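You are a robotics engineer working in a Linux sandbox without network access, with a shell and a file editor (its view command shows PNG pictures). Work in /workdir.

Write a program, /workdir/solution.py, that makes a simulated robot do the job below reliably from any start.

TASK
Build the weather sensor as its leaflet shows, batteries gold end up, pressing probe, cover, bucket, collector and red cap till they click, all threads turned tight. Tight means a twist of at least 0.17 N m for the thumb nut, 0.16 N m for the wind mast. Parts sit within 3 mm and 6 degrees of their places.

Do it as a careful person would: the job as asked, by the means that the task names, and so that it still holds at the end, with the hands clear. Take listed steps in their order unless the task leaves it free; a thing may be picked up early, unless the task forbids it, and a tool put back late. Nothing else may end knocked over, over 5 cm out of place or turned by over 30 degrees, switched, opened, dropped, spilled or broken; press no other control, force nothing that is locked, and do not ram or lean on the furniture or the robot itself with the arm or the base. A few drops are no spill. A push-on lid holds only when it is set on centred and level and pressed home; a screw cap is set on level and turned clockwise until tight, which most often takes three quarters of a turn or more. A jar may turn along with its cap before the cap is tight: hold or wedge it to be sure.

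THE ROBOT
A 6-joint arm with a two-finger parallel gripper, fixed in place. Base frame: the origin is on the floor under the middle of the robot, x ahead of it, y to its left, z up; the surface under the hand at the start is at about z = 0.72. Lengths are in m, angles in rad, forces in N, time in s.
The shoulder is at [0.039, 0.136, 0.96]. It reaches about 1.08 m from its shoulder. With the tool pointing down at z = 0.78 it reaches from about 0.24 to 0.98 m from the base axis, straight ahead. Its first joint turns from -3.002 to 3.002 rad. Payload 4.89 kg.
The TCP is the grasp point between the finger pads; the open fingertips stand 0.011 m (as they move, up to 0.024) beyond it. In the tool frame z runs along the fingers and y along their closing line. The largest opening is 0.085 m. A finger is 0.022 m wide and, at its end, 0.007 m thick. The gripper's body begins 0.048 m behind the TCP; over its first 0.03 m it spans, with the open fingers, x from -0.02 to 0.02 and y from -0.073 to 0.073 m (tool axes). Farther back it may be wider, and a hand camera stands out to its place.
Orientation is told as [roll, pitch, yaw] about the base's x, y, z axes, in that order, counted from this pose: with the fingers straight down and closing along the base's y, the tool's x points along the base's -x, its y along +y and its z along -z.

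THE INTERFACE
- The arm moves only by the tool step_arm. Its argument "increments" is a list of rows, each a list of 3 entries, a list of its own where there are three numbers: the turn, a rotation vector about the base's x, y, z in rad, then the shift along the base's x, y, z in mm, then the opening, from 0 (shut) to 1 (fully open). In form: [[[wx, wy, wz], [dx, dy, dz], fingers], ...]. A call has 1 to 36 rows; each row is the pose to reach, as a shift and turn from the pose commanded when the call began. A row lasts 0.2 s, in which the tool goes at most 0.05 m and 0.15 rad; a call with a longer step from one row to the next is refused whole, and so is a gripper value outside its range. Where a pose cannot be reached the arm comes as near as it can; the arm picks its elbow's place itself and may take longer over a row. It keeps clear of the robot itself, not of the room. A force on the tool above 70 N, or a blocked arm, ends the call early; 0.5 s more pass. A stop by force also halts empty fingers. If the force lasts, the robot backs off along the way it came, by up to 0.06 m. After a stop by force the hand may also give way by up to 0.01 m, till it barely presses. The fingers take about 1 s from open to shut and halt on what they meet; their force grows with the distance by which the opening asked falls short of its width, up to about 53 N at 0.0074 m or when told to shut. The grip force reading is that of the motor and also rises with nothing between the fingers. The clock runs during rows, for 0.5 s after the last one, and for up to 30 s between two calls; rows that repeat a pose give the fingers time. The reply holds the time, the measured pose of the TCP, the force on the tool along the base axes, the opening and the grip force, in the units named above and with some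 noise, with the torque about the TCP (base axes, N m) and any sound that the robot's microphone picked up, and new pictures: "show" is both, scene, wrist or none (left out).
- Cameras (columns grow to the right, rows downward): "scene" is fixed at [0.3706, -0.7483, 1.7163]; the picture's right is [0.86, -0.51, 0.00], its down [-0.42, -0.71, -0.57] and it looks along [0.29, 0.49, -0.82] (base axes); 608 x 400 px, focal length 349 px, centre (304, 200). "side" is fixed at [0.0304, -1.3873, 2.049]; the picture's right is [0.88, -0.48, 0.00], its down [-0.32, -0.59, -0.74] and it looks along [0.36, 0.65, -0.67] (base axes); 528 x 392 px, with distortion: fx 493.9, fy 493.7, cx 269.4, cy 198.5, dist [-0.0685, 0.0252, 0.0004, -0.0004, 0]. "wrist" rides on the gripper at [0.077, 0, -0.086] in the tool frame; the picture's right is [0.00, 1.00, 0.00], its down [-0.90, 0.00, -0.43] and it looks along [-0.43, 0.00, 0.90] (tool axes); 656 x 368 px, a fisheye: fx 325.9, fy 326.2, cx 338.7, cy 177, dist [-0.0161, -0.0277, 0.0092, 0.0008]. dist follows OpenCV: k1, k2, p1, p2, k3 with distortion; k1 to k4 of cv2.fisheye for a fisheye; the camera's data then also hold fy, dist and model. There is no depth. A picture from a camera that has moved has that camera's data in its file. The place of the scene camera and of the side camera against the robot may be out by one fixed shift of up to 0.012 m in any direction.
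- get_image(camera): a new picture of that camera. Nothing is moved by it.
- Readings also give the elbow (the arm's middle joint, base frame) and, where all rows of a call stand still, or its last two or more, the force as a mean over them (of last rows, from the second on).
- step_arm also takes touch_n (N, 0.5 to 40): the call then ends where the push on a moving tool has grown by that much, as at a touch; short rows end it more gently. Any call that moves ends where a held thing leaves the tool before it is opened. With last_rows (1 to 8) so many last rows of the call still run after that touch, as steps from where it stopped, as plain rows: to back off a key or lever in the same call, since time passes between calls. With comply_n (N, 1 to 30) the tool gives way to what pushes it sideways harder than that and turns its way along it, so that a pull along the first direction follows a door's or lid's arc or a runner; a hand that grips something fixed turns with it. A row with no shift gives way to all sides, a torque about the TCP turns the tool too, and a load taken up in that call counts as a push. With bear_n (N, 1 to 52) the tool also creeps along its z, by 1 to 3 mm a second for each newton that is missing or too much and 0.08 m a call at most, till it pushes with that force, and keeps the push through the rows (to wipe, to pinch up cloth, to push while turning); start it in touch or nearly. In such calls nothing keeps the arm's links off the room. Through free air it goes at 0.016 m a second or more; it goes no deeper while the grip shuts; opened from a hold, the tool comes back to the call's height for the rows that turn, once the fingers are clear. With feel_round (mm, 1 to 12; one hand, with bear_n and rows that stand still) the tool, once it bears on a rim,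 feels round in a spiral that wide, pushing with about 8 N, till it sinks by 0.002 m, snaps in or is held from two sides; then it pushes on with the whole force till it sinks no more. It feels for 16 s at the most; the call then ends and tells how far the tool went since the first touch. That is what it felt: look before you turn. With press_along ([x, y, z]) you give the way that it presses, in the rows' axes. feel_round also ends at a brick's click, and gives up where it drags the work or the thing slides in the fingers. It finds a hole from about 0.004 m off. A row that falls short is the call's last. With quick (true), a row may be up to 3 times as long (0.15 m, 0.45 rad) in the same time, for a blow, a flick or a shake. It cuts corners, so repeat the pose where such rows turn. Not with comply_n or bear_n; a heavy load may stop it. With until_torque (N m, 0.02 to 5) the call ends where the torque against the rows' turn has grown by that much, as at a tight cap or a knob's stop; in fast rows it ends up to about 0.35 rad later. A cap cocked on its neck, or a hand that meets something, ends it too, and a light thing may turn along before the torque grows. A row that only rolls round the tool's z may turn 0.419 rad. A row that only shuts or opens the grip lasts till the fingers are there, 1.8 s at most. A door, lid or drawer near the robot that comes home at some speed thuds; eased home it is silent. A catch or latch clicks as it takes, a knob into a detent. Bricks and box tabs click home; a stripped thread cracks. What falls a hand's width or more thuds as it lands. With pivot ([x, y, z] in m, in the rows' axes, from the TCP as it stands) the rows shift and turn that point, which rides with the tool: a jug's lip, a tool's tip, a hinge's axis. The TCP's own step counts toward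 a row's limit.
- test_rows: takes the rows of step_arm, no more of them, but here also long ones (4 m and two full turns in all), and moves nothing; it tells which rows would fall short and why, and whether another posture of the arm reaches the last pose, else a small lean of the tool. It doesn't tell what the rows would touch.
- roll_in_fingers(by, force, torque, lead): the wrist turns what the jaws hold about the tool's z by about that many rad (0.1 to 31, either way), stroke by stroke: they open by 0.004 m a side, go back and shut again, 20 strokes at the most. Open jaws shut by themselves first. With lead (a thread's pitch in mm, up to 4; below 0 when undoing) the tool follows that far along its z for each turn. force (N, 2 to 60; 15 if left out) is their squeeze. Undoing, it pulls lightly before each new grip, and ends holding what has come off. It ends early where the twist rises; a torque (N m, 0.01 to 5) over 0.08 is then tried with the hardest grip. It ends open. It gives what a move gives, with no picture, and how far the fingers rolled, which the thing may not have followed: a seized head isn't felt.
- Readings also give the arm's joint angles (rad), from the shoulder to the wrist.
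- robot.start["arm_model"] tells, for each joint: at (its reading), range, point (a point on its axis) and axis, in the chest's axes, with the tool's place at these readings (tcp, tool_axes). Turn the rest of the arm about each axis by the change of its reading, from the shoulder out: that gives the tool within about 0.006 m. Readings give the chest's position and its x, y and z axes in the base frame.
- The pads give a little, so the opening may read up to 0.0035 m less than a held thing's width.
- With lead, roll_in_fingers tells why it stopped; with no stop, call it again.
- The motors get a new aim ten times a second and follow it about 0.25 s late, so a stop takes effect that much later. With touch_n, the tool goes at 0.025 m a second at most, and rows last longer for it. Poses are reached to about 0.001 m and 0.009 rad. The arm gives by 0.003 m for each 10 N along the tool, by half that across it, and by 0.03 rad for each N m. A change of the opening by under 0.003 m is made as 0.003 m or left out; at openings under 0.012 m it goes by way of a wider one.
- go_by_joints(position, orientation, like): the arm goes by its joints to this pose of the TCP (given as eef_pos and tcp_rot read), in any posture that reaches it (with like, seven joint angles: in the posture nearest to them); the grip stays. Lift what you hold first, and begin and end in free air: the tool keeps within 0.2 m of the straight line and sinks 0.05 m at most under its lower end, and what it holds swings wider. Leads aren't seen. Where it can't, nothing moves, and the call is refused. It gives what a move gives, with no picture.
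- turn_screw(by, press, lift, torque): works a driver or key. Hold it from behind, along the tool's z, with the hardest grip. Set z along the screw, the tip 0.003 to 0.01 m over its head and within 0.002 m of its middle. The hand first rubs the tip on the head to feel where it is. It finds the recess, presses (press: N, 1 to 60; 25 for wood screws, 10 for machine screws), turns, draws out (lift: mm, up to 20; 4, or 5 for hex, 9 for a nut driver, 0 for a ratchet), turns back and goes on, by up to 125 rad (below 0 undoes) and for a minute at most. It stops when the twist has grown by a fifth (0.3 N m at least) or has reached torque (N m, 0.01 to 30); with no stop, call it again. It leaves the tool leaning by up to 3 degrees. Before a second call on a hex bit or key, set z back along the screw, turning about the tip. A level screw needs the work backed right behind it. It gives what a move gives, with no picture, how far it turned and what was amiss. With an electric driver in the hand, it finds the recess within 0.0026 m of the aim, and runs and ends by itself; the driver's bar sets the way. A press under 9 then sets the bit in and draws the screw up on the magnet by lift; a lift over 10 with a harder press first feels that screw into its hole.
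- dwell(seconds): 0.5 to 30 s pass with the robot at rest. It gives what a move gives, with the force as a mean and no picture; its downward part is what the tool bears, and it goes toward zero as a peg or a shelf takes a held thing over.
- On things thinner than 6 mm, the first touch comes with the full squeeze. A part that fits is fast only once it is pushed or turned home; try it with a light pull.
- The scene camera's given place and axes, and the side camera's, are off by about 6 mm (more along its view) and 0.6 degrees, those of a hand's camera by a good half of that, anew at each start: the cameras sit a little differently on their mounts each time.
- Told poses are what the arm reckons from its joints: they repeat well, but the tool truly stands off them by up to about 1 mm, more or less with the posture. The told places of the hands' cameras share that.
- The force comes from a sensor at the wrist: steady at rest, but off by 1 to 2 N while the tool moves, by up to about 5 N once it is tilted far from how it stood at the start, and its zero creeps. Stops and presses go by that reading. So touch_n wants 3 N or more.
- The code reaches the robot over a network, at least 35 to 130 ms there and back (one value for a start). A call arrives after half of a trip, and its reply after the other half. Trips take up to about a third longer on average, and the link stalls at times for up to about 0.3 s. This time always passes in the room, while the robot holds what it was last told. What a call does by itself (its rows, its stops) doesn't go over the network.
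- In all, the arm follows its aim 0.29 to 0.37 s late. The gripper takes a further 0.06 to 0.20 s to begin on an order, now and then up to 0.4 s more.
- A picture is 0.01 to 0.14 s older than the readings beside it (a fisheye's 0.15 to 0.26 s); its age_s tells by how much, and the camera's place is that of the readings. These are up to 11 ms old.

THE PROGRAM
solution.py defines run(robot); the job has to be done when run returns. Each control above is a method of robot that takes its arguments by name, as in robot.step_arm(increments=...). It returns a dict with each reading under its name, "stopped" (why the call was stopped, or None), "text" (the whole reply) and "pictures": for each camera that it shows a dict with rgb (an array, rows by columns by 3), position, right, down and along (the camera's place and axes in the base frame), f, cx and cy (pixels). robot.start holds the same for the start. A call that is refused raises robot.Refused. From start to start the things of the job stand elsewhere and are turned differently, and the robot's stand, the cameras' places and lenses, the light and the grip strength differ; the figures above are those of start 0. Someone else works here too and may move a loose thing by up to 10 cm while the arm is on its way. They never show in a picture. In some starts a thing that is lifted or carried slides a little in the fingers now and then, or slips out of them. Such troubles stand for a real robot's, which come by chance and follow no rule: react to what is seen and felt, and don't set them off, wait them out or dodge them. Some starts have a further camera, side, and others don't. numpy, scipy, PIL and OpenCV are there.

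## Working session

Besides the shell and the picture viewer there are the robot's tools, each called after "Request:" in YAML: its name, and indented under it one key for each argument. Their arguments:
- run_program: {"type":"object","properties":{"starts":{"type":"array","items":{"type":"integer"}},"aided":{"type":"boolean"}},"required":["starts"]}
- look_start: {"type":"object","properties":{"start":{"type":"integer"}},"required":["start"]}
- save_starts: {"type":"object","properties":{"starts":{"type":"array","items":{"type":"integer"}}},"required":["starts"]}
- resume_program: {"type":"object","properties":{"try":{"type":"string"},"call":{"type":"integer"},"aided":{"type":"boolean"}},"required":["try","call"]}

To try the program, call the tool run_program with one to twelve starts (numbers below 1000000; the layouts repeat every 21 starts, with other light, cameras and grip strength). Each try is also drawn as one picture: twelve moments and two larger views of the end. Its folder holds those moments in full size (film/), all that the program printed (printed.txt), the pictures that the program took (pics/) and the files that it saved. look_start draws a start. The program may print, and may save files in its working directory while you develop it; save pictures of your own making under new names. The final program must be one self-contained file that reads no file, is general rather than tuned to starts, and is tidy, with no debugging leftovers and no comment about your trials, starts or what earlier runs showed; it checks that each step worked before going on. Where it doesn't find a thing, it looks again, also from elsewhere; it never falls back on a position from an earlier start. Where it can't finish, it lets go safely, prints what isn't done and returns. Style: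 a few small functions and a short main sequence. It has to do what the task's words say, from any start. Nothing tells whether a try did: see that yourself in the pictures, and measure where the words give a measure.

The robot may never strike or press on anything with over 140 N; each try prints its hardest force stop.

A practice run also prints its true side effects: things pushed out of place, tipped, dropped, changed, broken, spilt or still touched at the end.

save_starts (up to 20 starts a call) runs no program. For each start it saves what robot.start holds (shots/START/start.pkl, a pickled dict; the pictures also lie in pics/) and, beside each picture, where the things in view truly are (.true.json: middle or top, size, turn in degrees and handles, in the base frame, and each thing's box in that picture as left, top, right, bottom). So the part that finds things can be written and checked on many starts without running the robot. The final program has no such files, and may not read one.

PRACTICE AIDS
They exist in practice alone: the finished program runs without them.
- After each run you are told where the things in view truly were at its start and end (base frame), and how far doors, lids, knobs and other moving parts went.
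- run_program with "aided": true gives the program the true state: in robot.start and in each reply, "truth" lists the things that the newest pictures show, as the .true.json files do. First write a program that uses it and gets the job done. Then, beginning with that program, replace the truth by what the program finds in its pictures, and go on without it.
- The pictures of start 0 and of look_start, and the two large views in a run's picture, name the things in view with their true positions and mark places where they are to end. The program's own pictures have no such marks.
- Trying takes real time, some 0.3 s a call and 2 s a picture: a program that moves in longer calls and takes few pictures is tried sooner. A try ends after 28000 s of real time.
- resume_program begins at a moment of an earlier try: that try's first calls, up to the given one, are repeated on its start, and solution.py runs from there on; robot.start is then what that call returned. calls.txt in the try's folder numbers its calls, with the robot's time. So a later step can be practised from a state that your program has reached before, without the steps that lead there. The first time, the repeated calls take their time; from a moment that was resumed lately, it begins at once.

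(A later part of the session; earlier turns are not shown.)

View /workdir/v/a.png

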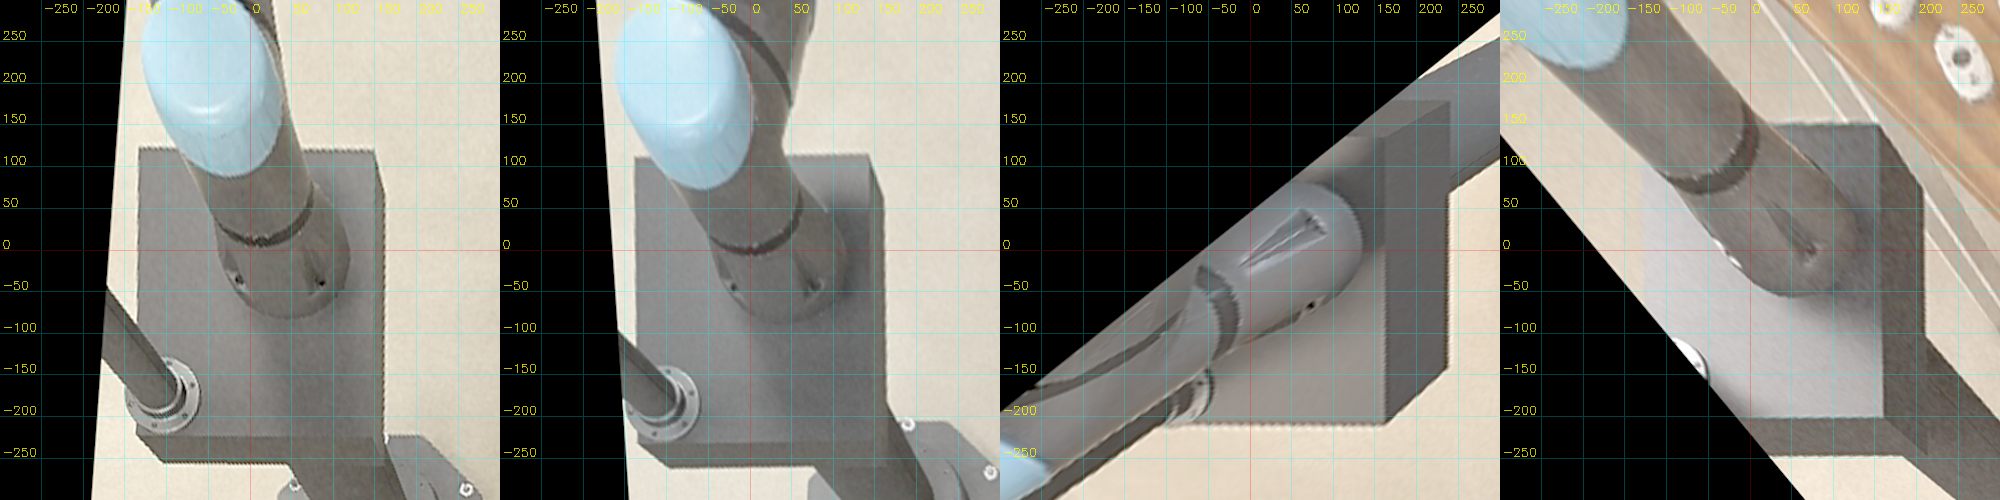

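```bash
cd /workdir && ls -la . src dev runs && cat src/a_geometry.py
```

```text
.:
total 52
drwxr-xr-x  9 agent agent 4096 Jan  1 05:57 .
drwxr-xr-x 22 root  root  4096 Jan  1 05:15 ..
-rw-r--r--  1 agent agent 3876 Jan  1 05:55 cam.py
drwxr-xr-x  2 agent agent 4096 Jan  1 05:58 dev
drwxr-xr-x  2 agent agent 4096 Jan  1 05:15 pics
drwxr-xr-x  6 agent agent 4096 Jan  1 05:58 runs
drwxr-xr-x 42 agent agent 4096 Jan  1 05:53 shots
-rw-r--r--  1 agent agent 4549 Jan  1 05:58 solution.py
drwxr-xr-x  2 agent agent 4096 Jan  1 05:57 src
drwxr-xr-x  3 agent agent 4096 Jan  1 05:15 start0
-rw-r--r--  1 agent agent  821 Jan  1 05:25 survey.py
drwxr-xr-x  2 agent agent 4096 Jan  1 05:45 v

dev:
total 44
drwxr-xr-x 2 agent agent 4096 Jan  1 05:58 .
drwxr-xr-x 9 agent agent 4096 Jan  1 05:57 ..
-rw-r--r-- 1 agent agent 2696 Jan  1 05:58 base.py
-rw-r--r-- 1 agent agent 1215 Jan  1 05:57 cal0.pkl
-rw-r--r-- 1 agent agent 5948 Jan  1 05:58 dimfit.py
-rw-r--r-- 1 agent agent 1933 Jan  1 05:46 e2.py
-rw-r--r-- 1 agent agent 1853 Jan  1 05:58 e3.py
-rw-r--r-- 1 agent agent 1960 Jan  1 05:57 f1.py
-rw-r--r-- 1 agent agent 5501 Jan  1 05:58 f2.py

runs:
total 24
drwxr-xr-x 6 agent agent 4096 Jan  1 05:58 .
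drwxr-xr-x 9 agent agent 4096 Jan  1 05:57 ..
drwxr-xr-x 3 agent agent 4096 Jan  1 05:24 002_start1
drwxr-xr-x 4 agent agent 4096 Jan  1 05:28 003_start0
drwxr-xr-x 4 agent agent 4096 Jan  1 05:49 004_start0
drwxr-xr-x 4 agent agent 4096 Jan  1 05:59 006_start0

src:
total 12
drwxr-xr-x 2 agent agent 4096 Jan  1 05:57 .
drwxr-xr-x 9 agent agent 4096 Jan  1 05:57 ..
-rw-r--r-- 1 agent agent 3841 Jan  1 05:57 a_geometry.py
import cv2
import numpy as np
from scipy.spatial import ConvexHull
from scipy.spatial.transform import Rotation

MM = 1e-3
X, Y, Z = np.eye(3)


# ---------------------------------------------------------------- poses (4 x 4 matrices, metres)

def shift(*offset):
    pose = np.eye(4)
    pose[:3, 3] = np.ravel(offset)
    return pose


def turn(rotvec):
    pose = np.eye(4)
    pose[:3, :3] = Rotation.from_rotvec(rotvec).as_matrix()
    return pose


def inverse(pose):
    return np.linalg.inv(pose)


def carry(pose, points):
    return points @ pose[:3, :3].T + pose[:3, 3]


def nudge(pose, step):
    """The pose shifted by step[:3] and turned about its own origin by step[3:], in base axes."""
    moved = turn(step[3:]) @ pose
    moved[:3, 3] = pose[:3, 3] + step[:3]
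    return moved


def gap(start, end):
    """The step that nudges start to end."""
    rotvec = Rotation.from_matrix(end[:3, :3] @ start[:3, :3].T).as_rotvec()
    return np.r_[end[:3, 3] - start[:3, 3], rotvec]


def unit(vectors):
    return vectors / (np.linalg.norm(vectors, axis=-1, keepdims=True) + 1e-12)


# ---------------------------------------------------------------- solids

class Piece:
    """A convex solid of one colour, given by its corners in mm."""

    def __init__(self, colour, *corners):
        self.colour = colour
        self.points = np.vstack(corners) * MM
        self.planes = np.unique(ConvexHull(self.points).equations.round(7), axis=0)
        self.middle = (self.points.min(0) + self.points.max(0)) / 2
        self.radius = np.linalg.norm(self.points - self.middle, axis=1).max()

    def entry(self, origin, rays):
        """How far each ray goes till it enters the piece (inf where it misses)."""
        depth = np.full(len(rays), np.inf)
        to = self.middle - origin
        near = np.flatnonzero(to @ to - np.maximum(rays @ to, 0) ** 2 < self.radius ** 2)
        if len(near):
            slope = rays[near] @ self.planes[:, :3].T + 1e-12
            cross = -(self.planes @ np.r_[origin, 1]) / slope
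            enter = np.where(slope < 0, cross, 0).max(1)
            leave = np.where(slope > 0, cross, np.inf).min(1)
            depth[near] = np.where(enter < leave, enter, np.inf)
        return depth


def oval(a, b, z, at=(0, 0), power=2.0, corners=40):
    angle = np.arange(corners) * 2 * np.pi / corners
    c, s = np.cos(angle), np.sin(angle)
    return np.c_[at[0] + a * np.sign(c) * abs(c) ** (2 / power),
                 at[1] + b * np.sign(s) * abs(s) ** (2 / power), np.full(corners, z)]


def lathe(*profile, at=(0, 0), corners=40):
    """Corners of a round solid through (radius, height) pairs."""
    return np.vstack([oval(r, r, z, at, corners=corners) for r, z in profile])


def spot(radius, z, at=(0, 0)):
    """A round mark on a top face, such as the mouth of a hole."""
    return lathe((radius, z), (radius, z + 0.05), at=at, corners=24)


def box(xs, ys, zs):
    return np.array([(x, y, z) for x in xs for y in ys for z in zs], float)


def both(value):
    return -value, value


class Body:
    """A shape (a list of pieces) at a pose."""

    def __init__(self, kind, pieces, pose):
        self.kind, self.pieces, self.pose = kind, pieces, pose

    def at(self, pose):
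        return Body(self.kind, self.pieces, pose)


def first_hit(origin, rays, bodies):
    """For each ray the depth of the first piece on its way, and that piece's number among all."""
    depth, number, count = np.full(len(rays), np.inf), np.full(len(rays), -1), 0
    for body in bodies:
        start, along = carry(inverse(body.pose), origin), rays @ body.pose[:3, :3]
        for piece in body.pieces:
            entry = piece.entry(start, along)
            closer = entry < depth
            depth[closer], number[closer] = entry[closer], count
            count += 1
    return depth, number
```

```bash
cd /workdir && cat dev/dimfit.py && cat dev/f2.py && cat dev/f1.py && cat dev/base.py && cat cam.py
```

```text
import sys; sys.path[:0]=['/workdir','/workdir/src']
from a_geometry import *
import cam as K
PAL=dict(wood=(140,100,62),white=(190,186,175),grey=(105,107,108),black=(40,38,36),hole=(20,18,16),green=(40,90,45),yellow=(200,160,35),gold=(175,145,60),red=(160,40,30),blue=(50,105,160),navy=(35,40,65),steel=(150,148,142),bronze=(130,100,58),block=(145,108,75))
FEAT=np.array([[.2,.2,.2],[.7,-.7,0],[0,.7,-.7]])
class V:
    def __init__(s,c):
        s.c=c; s.told=np.eye(4); s.told[:3,:3]=Rotation.from_matrix(K.axes(c).T).as_matrix(); s.told[:3,3]=c['position']
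        s.feat=c['rgb'].astype(np.float32)@FEAT.T.astype(np.float32)
        s.i=dict(c); s.i.update(position=np.zeros(3),right=X,down=Y,along=Z)
        m=np.ones(c['rgb'].shape[:2],np.uint8)
        for poly in ([(100,368),(125,300),(190,290),(205,255),(225,222),(262,222),(262,250),(245,300),(240,368)],[(590,368),(590,300),(510,290),(490,255),(470,222),(435,222),(435,250),(450,300),(455,368)]):
            cv2.fillPoly(m,[np.array(poly)],0)
        cv2.fillPoly(m,[np.array([(40,368),(50,290),(150,270),(180,220),(235,220),(235,368)])],0)
        m[355:]=0; m[:4]=0; m[:,:60]=0; m[:,600:]=0
        s.ok=m
    def pix(s,T,P): return K.project(s.i,carry(inverse(T),P))
    def rays(s,T,uv): return K.rays(s.i,uv)@T[:3,:3].T
def outline(v,T,body,others=(),sp=2.5):
    o=carry(inverse(body.pose),T[:3,3]); S=[]
    for k,p in enumerate(body.pieces):
        w=unit(p.middle-o); a=unit(np.cross(w,[.3,.5,.81])); b=np.cross(w,a); d=p.points-o
        flat=np.c_[d@a,d@b]/(d@w)[:,None]
        h=cv2.convexHull((flat*1000).astype(np.float32),returnPoints=False).ravel(); h2=np.roll(h,-1)
        L=np.linalg.norm(unit(d[h])-unit(d[h2]),axis=1)*326; cum=np.r_[0,np.cumsum(L)]
        t=np.arange(sp/2,cum[-1],sp); i=np.searchsorted(cum,t)-1; f=(t-cum[i])/L[i]
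        S.append(np.c_[np.full(len(t),k),h[i],h2[i],f])
    S=np.vstack(S); off=np.r_[0,np.cumsum([len(p.points) for p in body.pieces])]; k=S[:,0].astype(int)
    i,j,f=S[:,1].astype(int)+off[k],S[:,2].astype(int)+off[k],S[:,3:]
    A=np.vstack([p.points for p in body.pieces]); P=carry(body.pose,A[i]*(1-f)+A[j]*f); Q=P+1e-4*unit((A[j]-A[i])@body.pose[:3,:3].T)
    uv=v.pix(T,P); t=unit(v.pix(T,Q)-uv); n=np.c_[t[:,1],-t[:,0]]
    mid=v.pix(T,carry(body.pose,np.array([p.middle for p in body.pieces])))[k]
    for kk in set(k):
        m=k==kk
        if np.sum(np.sign(np.sum(n[m]*(uv-mid)[m],1)))<0: n[m]*=-1
    B=[body,*others]; col=np.array([p.colour for b in B for p in b.pieces]+['wood'])
    _,ins=first_hit(T[:3,3],v.rays(T,uv-.4*n),B); _,out=first_hit(T[:3,3],v.rays(T,uv+.4*n),B);_,out2=first_hit(T[:3,3],v.rays(T,uv+2.5*n),B)
    x,y=np.clip(uv[:,0],0,655).astype(int),np.clip(uv[:,1],0,367).astype(int)
    good=(ins==k)&(col[ins]!=col[out])&(col[out]==col[out2])&(v.ok[y,x]>0)
    con=np.array([PAL[a] for a in col[ins]],float)-np.array([PAL[a] for a in col[out]],float)
    return i[good],j[good],f[good],uv[good],n[good],unit(con@FEAT.T)[good],k[good]
def edges(v,uv,n,con,reach):
    s=np.arange(-reach-2,reach+2.01,.5); at=(uv[:,None]+s[None,:,None]*n[:,None]).astype(np.float32)
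    pr=np.einsum('nsc,nc->ns',cv2.remap(v.feat,at[...,0],at[...,1],cv2.INTER_LINEAR),con)
    g=pr[:,:-5]+pr[:,1:-4]-pr[:,5:]-pr[:,4:-1]; sc=(s[:-5]+s[5:])/2
    b=np.argmax((g*np.exp(-.5*(sc/reach)**2))[:,1:-1],1)+1; r=np.arange(len(b))
    l,m,h=g[r,b-1],g[r,b],g[r,b+1]; ok=(m>=l)&(m>=h)&(m>8)
    return sc[b]+.25*(h-l)/np.maximum(2*m-l-h,1e-6)*ok,ok
def fit(views,make,par,free,mount=np.eye(4),reaches=(8,5,3,2,2,2),verbose=True,prior=None):
    """make(par)->(pieces,pose); par dict in mm/deg; c0..c5 mount correction"""
    par=dict(par)
    for q in range(6): par.setdefault(f'c{q}',0.)
    def M(p): return mount@nudge(np.eye(4),np.array([p['c0']*MM,p['c1']*MM,p['c2']*MM,*np.radians([p['c3'],p['c4'],p['c5']])]))
    def world(p): pcs,pose=make(p); return carry(pose,np.vstack([x.points for x in pcs]))
    p0=dict(par)
    for reach in reaches:
        body=Body('x',*make(par)); O=[]
        for v in views:
            i,j,f,uv,n,con,k=outline(v,v.told@M(par),body)
            if len(i)==0: continue
            d,ok=edges(v,uv,n,con,reach); O.append((v,i[ok],j[ok],f[ok],(uv+d[:,None]*n)[ok],n[ok],k[ok]))
        def res(p):
            A=world(p); m=M(p)
            return np.concatenate([np.sum((v.pix(v.told@m,A[i]*(1-f)+A[j]*f)-t)*n,1) for v,i,j,f,t,n,k in O])
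        r=res(par); J=np.array([(res({**par,q:par[q]+.02})-r)/.02 for q in free]).T
        x=np.zeros(len(free)); W=np.diag([1/(prior or {}).get(q,4.)**2 for q in free]); d0=np.array([par[q]-p0[q] for q in free])
        for _ in range(8):
            e=r+J@x; w=1/(1+(e/(reach*.2))**2)**2; H=(J.T*w)@J+W; x=-np.linalg.solve(H,(J.T*w)@r+W@d0)
        for q,dx in zip(free,x): par[q]+=dx
    e=r+J@x; sd=np.sqrt(np.diag(np.linalg.inv(H)))*.3
    if verbose:
        print('n',len(e),'mad',np.median(abs(e)).round(3),' '.join(f'{q}={par[q]:.2f}({s:.2f})' for q,s in zip(free,sd)))
    return par,M(par),O
def draw(v,T,body,O=None,w=330,h=220,s=3,at=None):
    i,j,f,uv,n,con,k=outline(v,T,body); d,ok=edges(v,uv,n,con,2)
    c=np.int32(v.pix(T,carry(body.pose,np.array([p.middle for p in body.pieces]).mean(0)) if at is None else np.array(at)))
    x0,y0=np.clip(c[0]-w//2,0,656-w),np.clip(c[1]-h//2,0,368-h)
    im=cv2.resize((255*(v.c['rgb'][y0:y0+h,x0:x0+w]/255.)**.8).astype(np.uint8),None,fx=s,fy=s,interpolation=cv2.INTER_CUBIC)
    for p,g,dd in zip(uv,ok,d): cv2.circle(im,tuple(np.int32((p-(x0,y0)+.5)*s*4-2)),5,(0,255,0) if g and abs(dd)<.7 else (255,0,255),-1,cv2.LINE_AA,2)
    return im[::-1,::-1]
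def flat(p): return shift(p['x']*MM,p['y']*MM,p['z']*MM)@turn(Z*np.radians(p['yaw']))
def slab(xs,ys,zs,r):
    ball=np.array([(a,b,c) for a in (-1,0,1) for b in (-1,0,1) for c in (-1,0,1) if a or b or c],float)
    inner=box((xs[0]+r,xs[1]-r),(ys[0]+r,ys[1]-r),(zs[0]+r,zs[1]-r))
    return (inner[:,None]+r*unit(ball)).reshape(-1,3)
from dimfit import *
import pickle,glob
C=K.loadlog('/workdir/runs/004_start0/log.pkl'); Vs=[V(c) for c in C]
W=[V(K.load(f)) for f in sorted(glob.glob('/workdir/runs/003_start0/pics/*_wrist.png'))[10:]]
_,M=pickle.load(open('cal0.pkl','rb'))
ims=[]
def go(name,make,p,idx,fixed=('z',),show=(0,1),extra=(),reaches=(10,8,5,3,2,2),first=('x','y','yaw')):
    vs=[Vs[i] for i in idx]+[W[i] for i in extra]
    p,_,_=fit(vs,make,p,[k for k in first if k not in fixed],M,reaches=(14,10,8,5),verbose=False,prior=dict(x=30,y=30,yaw=30))
    print(name,end=': ')
    p,_,O=fit(vs,make,p,[k for k in p if k not in fixed and not(k[0]=='c' and k[1:].isdigit())],M,reaches=reaches)
    for i in show: ims.append(draw(vs[i],vs[i].told@M,Body('b',*make(p)),w=240,h=170,s=2))
    return p
def plate(p):
    return [Piece('white',oval(p['a'],p['b'],0,power=p['n']/10),oval(p['a'],p['b'],p['h0'],power=p['n']/10),oval(p['a']-p['d'],p['b']-p['d'],p['h1'],power=p['n']/10)),
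      Piece('hole',spot(p['r'],p['h1'])),*[Piece('white',lathe((6.5,p['h1']),(6.5,p['h2']),at=(k*p['u'],0))) for k in(-1,1)],*[Piece('hole',spot(p['hr'],p['h2'],(k*p['u'],0))) for k in(-1,1)]],flat(p)
go('plate',plate,dict(x=692,y=215,z=720,yaw=-57,a=48,b=28,n=27,h0=7,h1=12,d=4,r=13,h2=15,u=34,hr=3.7),[18,19,20],extra=[2],show=(1,))
def roof(p):
    return [Piece('white',oval(p['a'],p['b'],0,power=p['n']/10),oval(p['a'],p['b'],p['h0'],power=p['n']/10),oval(p['a']-p['d'],p['b']-p['d'],p['h1'],power=p['n']/10)),
      Piece('navy',box(both(p['pl']),both(p['pw']),(p['h1'],p['h1']+.1))),*[Piece('hole',spot(p['hr'],p['h1'],(k*p['u'],0))) for k in(-1,1)]],flat(p)
go('roof',roof,dict(x=779,y=63,z=720,yaw=-154,a=48,b=28,n=27,h0=7,h1=14,d=5,pl=18,pw=15,u=34,hr=3.7),[21,22,23],show=(1,))
def batt(p): return [Piece('green',lathe((p['r'],0),(p['r'],p['h0']))),Piece('gold',lathe((p['r'],p['h0']),(p['r'],p['h1']))),Piece('steel',spot(p['r'],p['h1']))],flat(p)
go('batt',batt,dict(x=585,y=-8,z=720,yaw=0,r=7.1,h0=38,h1=49),[27,28,29],fixed=('z','yaw'),show=(1,))
def lie(p,h): return flat(p)@shift(0,0,h*MM)@turn(Y*np.radians(90+p.get('pitch',0)))
def probe(p): return [Piece('yellow',lathe((p['r']-1.5,0),(p['r'],1.5),(p['r'],p['h0']))),Piece('bronze',lathe((p['r2'],p['h0']),(p['r2'],p['h1']-1),(p['r2']-1,p['h1'])))],lie(p,8)
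go('probe',probe,dict(x=672,y=-28,z=720,yaw=-97,r=8,h0=34,r2=6.5,h1=54),[30,31,32],show=(1,))
def nut(p): return [Piece('black',lathe((p['r'],0),(p['r'],p['h'])))],flat(p)
go('nut',nut,dict(x=619,y=-170,z=720,yaw=0,r=12.3,h=16),[35,32,30,31],extra=[6,4,5],fixed=('z','yaw'),show=(4,))
def bucket(p):
    return [Piece('blue',box(both(p['l']),both(p['w']),(0,p['h0'])),box((0,),both(p['w']),(p['h1'],)))],flat(p)@shift(0,0,p['w']*MM)@turn(X*-np.pi/2)
go('bucket',bucket,dict(x=536,y=-372,z=720,yaw=-118,l=25,w=10.5,h0=14,h1=26),[36,37,38],show=(1,2))
def cover(p): return [Piece('grey',slab(both(p['l']),both(p['w']),(0,p['h']),p['r']))],flat(p)@shift(0,0,p['w']*MM)@turn(X*-np.pi/2)
go('cover',cover,dict(x=602,y=-447,z=720,yaw=-108,l=36.5,w=15.5,h=56,r=1.5),[39,40,41],show=(1,),extra=[7,8,10])
def vane(p):
    side=lambda pts,z: carry(shift(0,0,z)@turn(Y*np.pi/2),pts)
    return [Piece('black',lathe((p['r'],0),(p['r'],p['h']))),Piece('hole',spot(p['hr'],p['h'])),Piece('black',box((p['g0'],p['t0']),both(p['bw']),(p['m']-p['bh'],p['m']+p['bh']))),
      Piece('yellow',side(lathe((p['gr'],p['g0']),(p['gr'],p['g1']),(.5,p['g2'])),p['m'])),
      Piece('red',box((p['t0'],),both(p['tw']),(p['m']-3,p['m']+3)),box((p['t1'],p['t2']),both(p['tw']),(p['m']-p['th'],p['m']+p['th'])))],flat(p)
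go('vane',vane,dict(x=557,y=-572,z=720,yaw=-87,r=10.5,h=26,hr=6,g0=-33,g1=-55,g2=-70,gr=6.5,m=13,bw=1.5,bh=3,t0=42,t1=56,t2=84,tw=1.5,th=12),[42,43,44],extra=[9],show=(1,))
def guard(p): return [Piece('black',lathe((p['r'],0),(p['r'],p['h0']))),Piece('black',lathe((p['r2'],p['h0']),(p['r2'],p['h1'])))],flat(p)
go('guard',guard,dict(x=654,y=-627,z=720,yaw=0,r=39,h0=3,r2=6,h1=27),[45,46,47,43],fixed=('z','yaw','r2','h1'),extra=[10,9],show=(3,))
def rotor(p):
    P=[Piece('black',lathe((p['r'],0),(p['r'],p['h']))),Piece('hole',spot(p['hr'],p['h']))]
    for k in range(3):
        T=turn(Z*k*2*np.pi/3); R=p['cr']
        P.append(Piece('black',carry(T,box((0,p['u']-R+1),both(1.6),(p['m']-1.6,p['m']+1.6)))))
        P.append(Piece('black',carry(T@shift(p['u'],p['v'],p['m'])@turn(X*np.pi/2),lathe(*[(R*np.cos(a),R*np.sin(a)) for a in (0,.4,.8,1.2,1.5)],corners=20))))
    return P,flat(p)
go('rotor',rotor,dict(x=766,y=-622,z=720,yaw=1,r=10.5,h=44,hr=3.7,u=52,v=0,m=15,cr=13),[48,49,50],extra=[10],show=(0,2))
def coll(p): return [Piece('white',lathe((p['r'],0),(p['r2'],p['h']),corners=64))],flat(p)
go('coll',coll,dict(x=771,y=-483,z=720,yaw=0,r=43,r2=43,h=80),[48,51,52,53],fixed=('z','yaw'),extra=[8,10,7,6,0],show=(4,))
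def cap(p): return [Piece('red',lathe((p['r'],0),(p['r'],p['h0']),(p['r2'],p['h1'])))],flat(p)
go('cap',cap,dict(x=850,y=-61,z=720,yaw=0,r=8,h0=13,h1=17,r2=3),[54,57,0,12,9,3,6,58],fixed=('z','yaw'),show=(1,))
def mast(p):
    return [Piece('grey',lathe((p['r0'],0),(p['r0'],p['h0']),(p['r1'],p['h1']))),Piece('grey',lathe((p['r1'],p['h1']),(p['r1'],p['h2']))),
      Piece('steel',lathe((p['r2'],p['h2']),(p['r2'],p['h3']))),Piece('steel',lathe((p['r3'],p['h3']),(p['r3'],p['h4'])))],lie(p,p['r0'])
go('mast',mast,dict(x=908,y=-117,z=720,yaw=88,pitch=1,r0=14,h0=20,h1=26,r1=11,h2=130,r2=5,h3=157,r3=3,h4=208),[57,54,0,12,15,58,3,6,9,1],extra=[0,4],show=(0,4))
K.sheet(ims,4,'/workdir/v/a.png')
from dimfit import *
C=K.loadlog('/workdir/runs/004_start0/log.pkl'); Vs=[V(c) for c in C]
def slab(xs,ys,zs,r):
    ball=np.array([(a,b,c) for a in (-1,0,1) for b in (-1,0,1) for c in (-1,0,1) if a or b or c],float)
    inner=box((xs[0]+r,xs[1]-r),(ys[0]+r,ys[1]-r),(zs[0]+r,zs[1]-r))
    return (inner[:,None]+r*unit(ball)).reshape(-1,3)
def bracket(p):
    d=p['deck']
    P=[Piece('grey',slab(both(p['fl']),both(p['fw']),(p['f0'],p['fh']),p['fr'])),
       Piece('white',slab(both(p['l']),both(p['w']),(p['fh']-8,d),p['ch'])),
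       Piece('grey',lathe((p['sr'],d),(p['sr'],d+p['sh']),at=(p['su'],0))),
       Piece('grey',box((p['hu']-p['hl'],p['hu']+p['hl']),both(p['hw']),(d,d+p['hh']))),
       *[Piece('hole',spot(p['br'],d+p['hh'],(p['hu'],k*p['bp']))) for k in (-1,0,1)],
       Piece('grey',lathe((p['rr'],d),(p['rr'],d+p['rh0']),(p['rr2'],d+p['rh']),at=(p['ru'],0))),
       Piece('steel',lathe((p['tr'],d),(p['tr'],d+p['th']),at=(p['tu'],0))),
       *[Piece('steel',lathe((p['or'],d),(p['or'],p['oh']),at=(p['su']+k*p['op'],0))) for k in (-1,1)]]
    return P,flat(p)
p=dict(x=755,y=-200,z=720,yaw=-90,deck=40,ch=3,fl=195,fw=55,fh=16,f0=1,fr=2,l=190,w=48,sr=11.8,sh=8.5,su=-135,hu=-35,hl=13,hw=33,hh=26,br=7.7,bp=21,rr=39.2,rr2=38,rh0=7,rh=10,ru=135,tr=5,th=16.5,tu=37,oh=141,op=34,c0=1.2,c1=-.9,c2=-2.6,c3=-.15,c4=0,c5=-.14); p['or']=3
cs=[f'c{i}' for i in range(6)]
vs=Vs[:18]
p,M,O=fit(vs,bracket,p,[k for k in p if k not in('z',)],reaches=(6,4,3,3,2,2,2))
import pickle; pickle.dump((p,M),open('/workdir/dev/cal0.pkl','wb'))
for v,i,j,f,t,n,k in O:
    A=carry(flat(p),np.vstack([x.points for x in bracket(p)[0]])); e=np.sum((v.pix(v.told@M,A[i]*(1-f)+A[j]*f)-t)*n,1)
    g=abs(e)<1.5; print(v.c['tag'],len(e),np.median(abs(e)).round(2),np.linalg.lstsq(n[g],e[g],rcond=None)[0].round(2), end=' | ')
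    q,_,_=fit([v],bracket,p,['x','y','yaw','z'],reaches=(2,2),verbose=False); print([round(float(q[a]-p[a]),2) for a in ['x','y','z','yaw']])
import numpy as np, cv2, pickle
from scipy.spatial.transform import Rotation as Rot
R0=np.diag([-1.,1,-1])
def rotm(rpy): return Rot.from_euler('xyz',rpy).as_matrix()@R0
CAM=np.array([0.077,0,-0.086]); LOOK=np.array([-0.429,0,0.9034])
STD={'t','eef_pos','tcp_rot','wrist_force','mean force','wrist_torque','opening','grip_force','joint angles','elbow',"joints allow a turn about the tool's z of",'chest position','chest axes'}
class Arm:
    def __init__(s,robot):
        s.r=robot; s.last=robot.start
        s.p=np.array(robot.start['eef_pos']); s.rpy=np.array(robot.start['tcp_rot']); s.R=rotm(s.rpy); s.g=min(1.0,robot.start['opening']/0.085)
        s.log=[]
    def go(s,p=None,rpy=None,g=None,show='none',v=0.045,hold=2,tag='',**kw):
        p=s.p if p is None else np.array(p,float); rpy=s.rpy if rpy is None else np.array(rpy,float); g=s.g if g is None else g
        d=p-s.p; dr=rpy-s.rpy
        n=int(max(1,np.ceil(np.linalg.norm(d)/v),np.ceil(np.linalg.norm(dr)/0.135)))
        if n>34:
            s.go(s.p+d/2,s.rpy+dr/2,g,v=v,hold=0); return s.go(p,rpy,g,show,v,hold,tag,**kw)
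        rows=[]
        for i in range(n):
            f=(i+1)/n; w=Rot.from_matrix(rotm(s.rpy+dr*f)@s.R.T).as_rotvec()
            rows.append([list(map(float,w)),list(map(float,d*1000*f)),float(g)])
        rows+=[rows[-1]]*hold
        s.last=s.r.step_arm(increments=rows,show=show,**kw); s.p,s.rpy,s.R,s.g=p,rpy,rotm(rpy),g
        l=s.last
        extra=[x for x in l['text'].split('\n') if x.split(':')[0] not in STD]
        if l['stopped'] or any('reach' in x for x in extra): s.sync()
        print(tag,np.round(p,4),l['eef_pos'],l['tcp_rot'],l['stopped'],l['wrist_force'],l['opening'],l['grip_force'],l['t'],extra)
        if show!='none': s.log.append(dict(tag=tag,reply=l))
        return l
    def sync(s):
        l=s.last; s.p=np.array(l['eef_pos']); rpy=np.array(l['tcp_rot']); rpy[2]+=2*np.pi*round((s.rpy[2]-rpy[2])/2/np.pi)
        if np.linalg.norm(rpy-s.rpy)>0.02: s.rpy=rpy; s.R=rotm(rpy)
    def pic(s,tag,cam='wrist'):
        l=s.r.get_image(camera=cam); s.log.append(dict(tag=tag,reply=l)); return l
    def rep(s,l,tag=''):
        s.last=l; print(tag,l['eef_pos'],l['tcp_rot'],l['stopped'],l['wrist_force'],l['wrist_torque'],l['opening'],l['grip_force'],l['t'],[x for x in l['text'].split('\n') if x.split(':')[0] not in STD]); return l
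    def look(s,t,yaw,tilt,dist,tag='',zmin=0.0):
        rpy=np.radians([0,-tilt,yaw]); R=rotm(rpy)
        while True:
            p=np.array(t)-R@LOOK*dist-R@CAM
            if p[2]>=zmin: break
            dist+=0.002
        return s.go(p,rpy,show='wrist',tag=tag)
    def dump(s,name='log.pkl'): pickle.dump(s.log,open(name,'wb'))
import numpy as np, cv2, json, pickle
def load(path):
    c=json.load(open(path.replace('.png','.json')))
    c={k:(np.array(v) if isinstance(v,list) else v) for k,v in c.items()}
    c['rgb']=cv2.imread(path)[...,::-1].copy()
    return c
def axes(c): return np.array([c['right'],c['down'],c['along']])
def project(c,P):
    P=np.asarray(P,float); q=(P-c['position'])@axes(c).T
    x,y,z=q[...,0],q[...,1],q[...,2]
    m=c.get('model'); f=c['f']; fy=c.get('fy',f)
    if m=='fisheye':
        r=np.hypot(x,y)+1e-12; t=np.arctan2(r,z); k=c['dist']; t2=t*t
        d=t*(1+t2*(k[0]+t2*(k[1]+t2*(k[2]+t2*k[3]))))/r
        u,v=x*d,y*d
    else:
        u,v=x/z,y/z
        if m=='radial':
            k1,k2,p1,p2,k3=c['dist']; r2=u*u+v*v; s=1+r2*(k1+r2*(k2+r2*k3))
            u,v=u*s+2*p1*u*v+p2*(r2+2*u*u), v*s+p1*(r2+2*v*v)+2*p2*u*v
    return np.stack([u*f+c['cx'],v*fy+c['cy']],-1)
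def rays(c,uv):
    uv=np.asarray(uv,float); f=c['f']; fy=c.get('fy',f)
    u=(uv[...,0]-c['cx'])/f; v=(uv[...,1]-c['cy'])/fy
    m=c.get('model')
    if m=='fisheye':
        d=np.hypot(u,v)+1e-12; t=d.copy(); k=c['dist']
        for _ in range(10):
            t2=t*t; t=d/(1+t2*(k[0]+t2*(k[1]+t2*(k[2]+t2*k[3]))))
        q=np.stack([u/d*np.sin(t),v/d*np.sin(t),np.cos(t)],-1)
    else:
        x,y=u,v
        if m=='radial':
            k1,k2,p1,p2,k3=c['dist']
            for _ in range(10):
                r2=x*x+y*y; s=1+r2*(k1+r2*(k2+r2*k3))
                x,y=(u-2*p1*x*y-p2*(r2+2*x*x))/s,(v-p1*(r2+2*y*y)-2*p2*x*y)/s
        q=np.stack([x,y,np.ones_like(x)],-1)
    q=q@axes(c)
    return q/np.linalg.norm(q,axis=-1,keepdims=True)
def onplane(c,uv,z):
    r=rays(c,uv); t=(z-c['position'][2])/r[...,2]
    return c['position']+r*t[...,None]
def tri(obs):
    A=np.zeros((3,3)); b=np.zeros(3)
    for c,uv in obs:
        r=rays(c,uv); M=np.eye(3)-np.outer(r,r); A+=M; b+=M@c['position']
    return np.linalg.solve(A,b)
def ortho(c,o,ex,ey,w,h,res):
    """picture of the plane o + a*ex + b*ey"""
    a=(np.arange(int(w/res))+.5)*res-w/2; b=(np.arange(int(h/res))+.5)*res-h/2
    P=np.array(o)+a[None,:,None]*np.array(ex)+b[:,None,None]*np.array(ey)
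    uv=project(c,P).astype(np.float32)
    return cv2.remap(c['rgb'],uv[...,0],uv[...,1],cv2.INTER_CUBIC)
def save(p,im): cv2.imwrite(p,np.ascontiguousarray(im[...,::-1]))
def loadlog(p):
    L=pickle.load(open(p,'rb')); out=[]
    for e in L:
        r=e['reply']
        if 'wrist' in r['pictures']:
            c=dict(r['pictures']['wrist']); c['tag']=e['tag']; c['reply']=r; out.append(c)
    return out
def sheet(ims,n,path,labels=None):
    ims=[np.ascontiguousarray(i) for i in ims]
    if labels:
        for i,l in zip(ims,labels): cv2.putText(i,str(l),(4,18),0,0.6,(255,255,0),2)
    while len(ims)%n: ims.append(np.zeros_like(ims[0]))
    save(path,np.vstack([np.hstack(ims[i:i+n]) for i in range(0,len(ims),n)]))
def crop(c,w=300,h=220,s=2,at=None,gamma=1.0):
    x,y=(int(c['cx']),int(c['cy'])) if at is None else np.int32(project(c,at))
    im=cv2.getRectSubPix(c['rgb'],(w,h),(float(x)+(w-1)%2*.5,float(y)+(h-1)%2*.5))
    im=(255*(im/255.)**gamma).astype(np.uint8)
    return cv2.resize(im,None,fx=s,fy=s,interpolation=cv2.INTER_CUBIC)[::-1,::-1]
def grid(im,w,h,res,step=0.01):
    im=im.copy(); H,W=im.shape[:2]; ov=im.copy()
    for k in range(-40,41):
        x=int(round(W/2+k*step/res-.5)); y=int(round(H/2+k*step/res-.5))
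        col=(255,0,0) if k==0 else (0,255,255)
        if 0<=x<W: cv2.line(ov,(x,0),(x,H),col,1); cv2.putText(im,str(int(round(k*step*1000))),(x+2,12),0,0.4,(255,255,0),1)
        if 0<=y<H: cv2.line(ov,(0,y),(W,y),col,1); cv2.putText(im,str(int(round(-k*step*1000))),(2,y-2),0,0.4,(255,255,0),1)
    return cv2.addWeighted(im,0.75,ov,0.25,0)
def og(c,o,ex,ey,w,h,res,gamma=0.8):
    im=ortho(c,o,ex,ey,w,h,res); im=(255*(im/255.)**gamma).astype(np.uint8)
    return grid(im,w,h,res)
```

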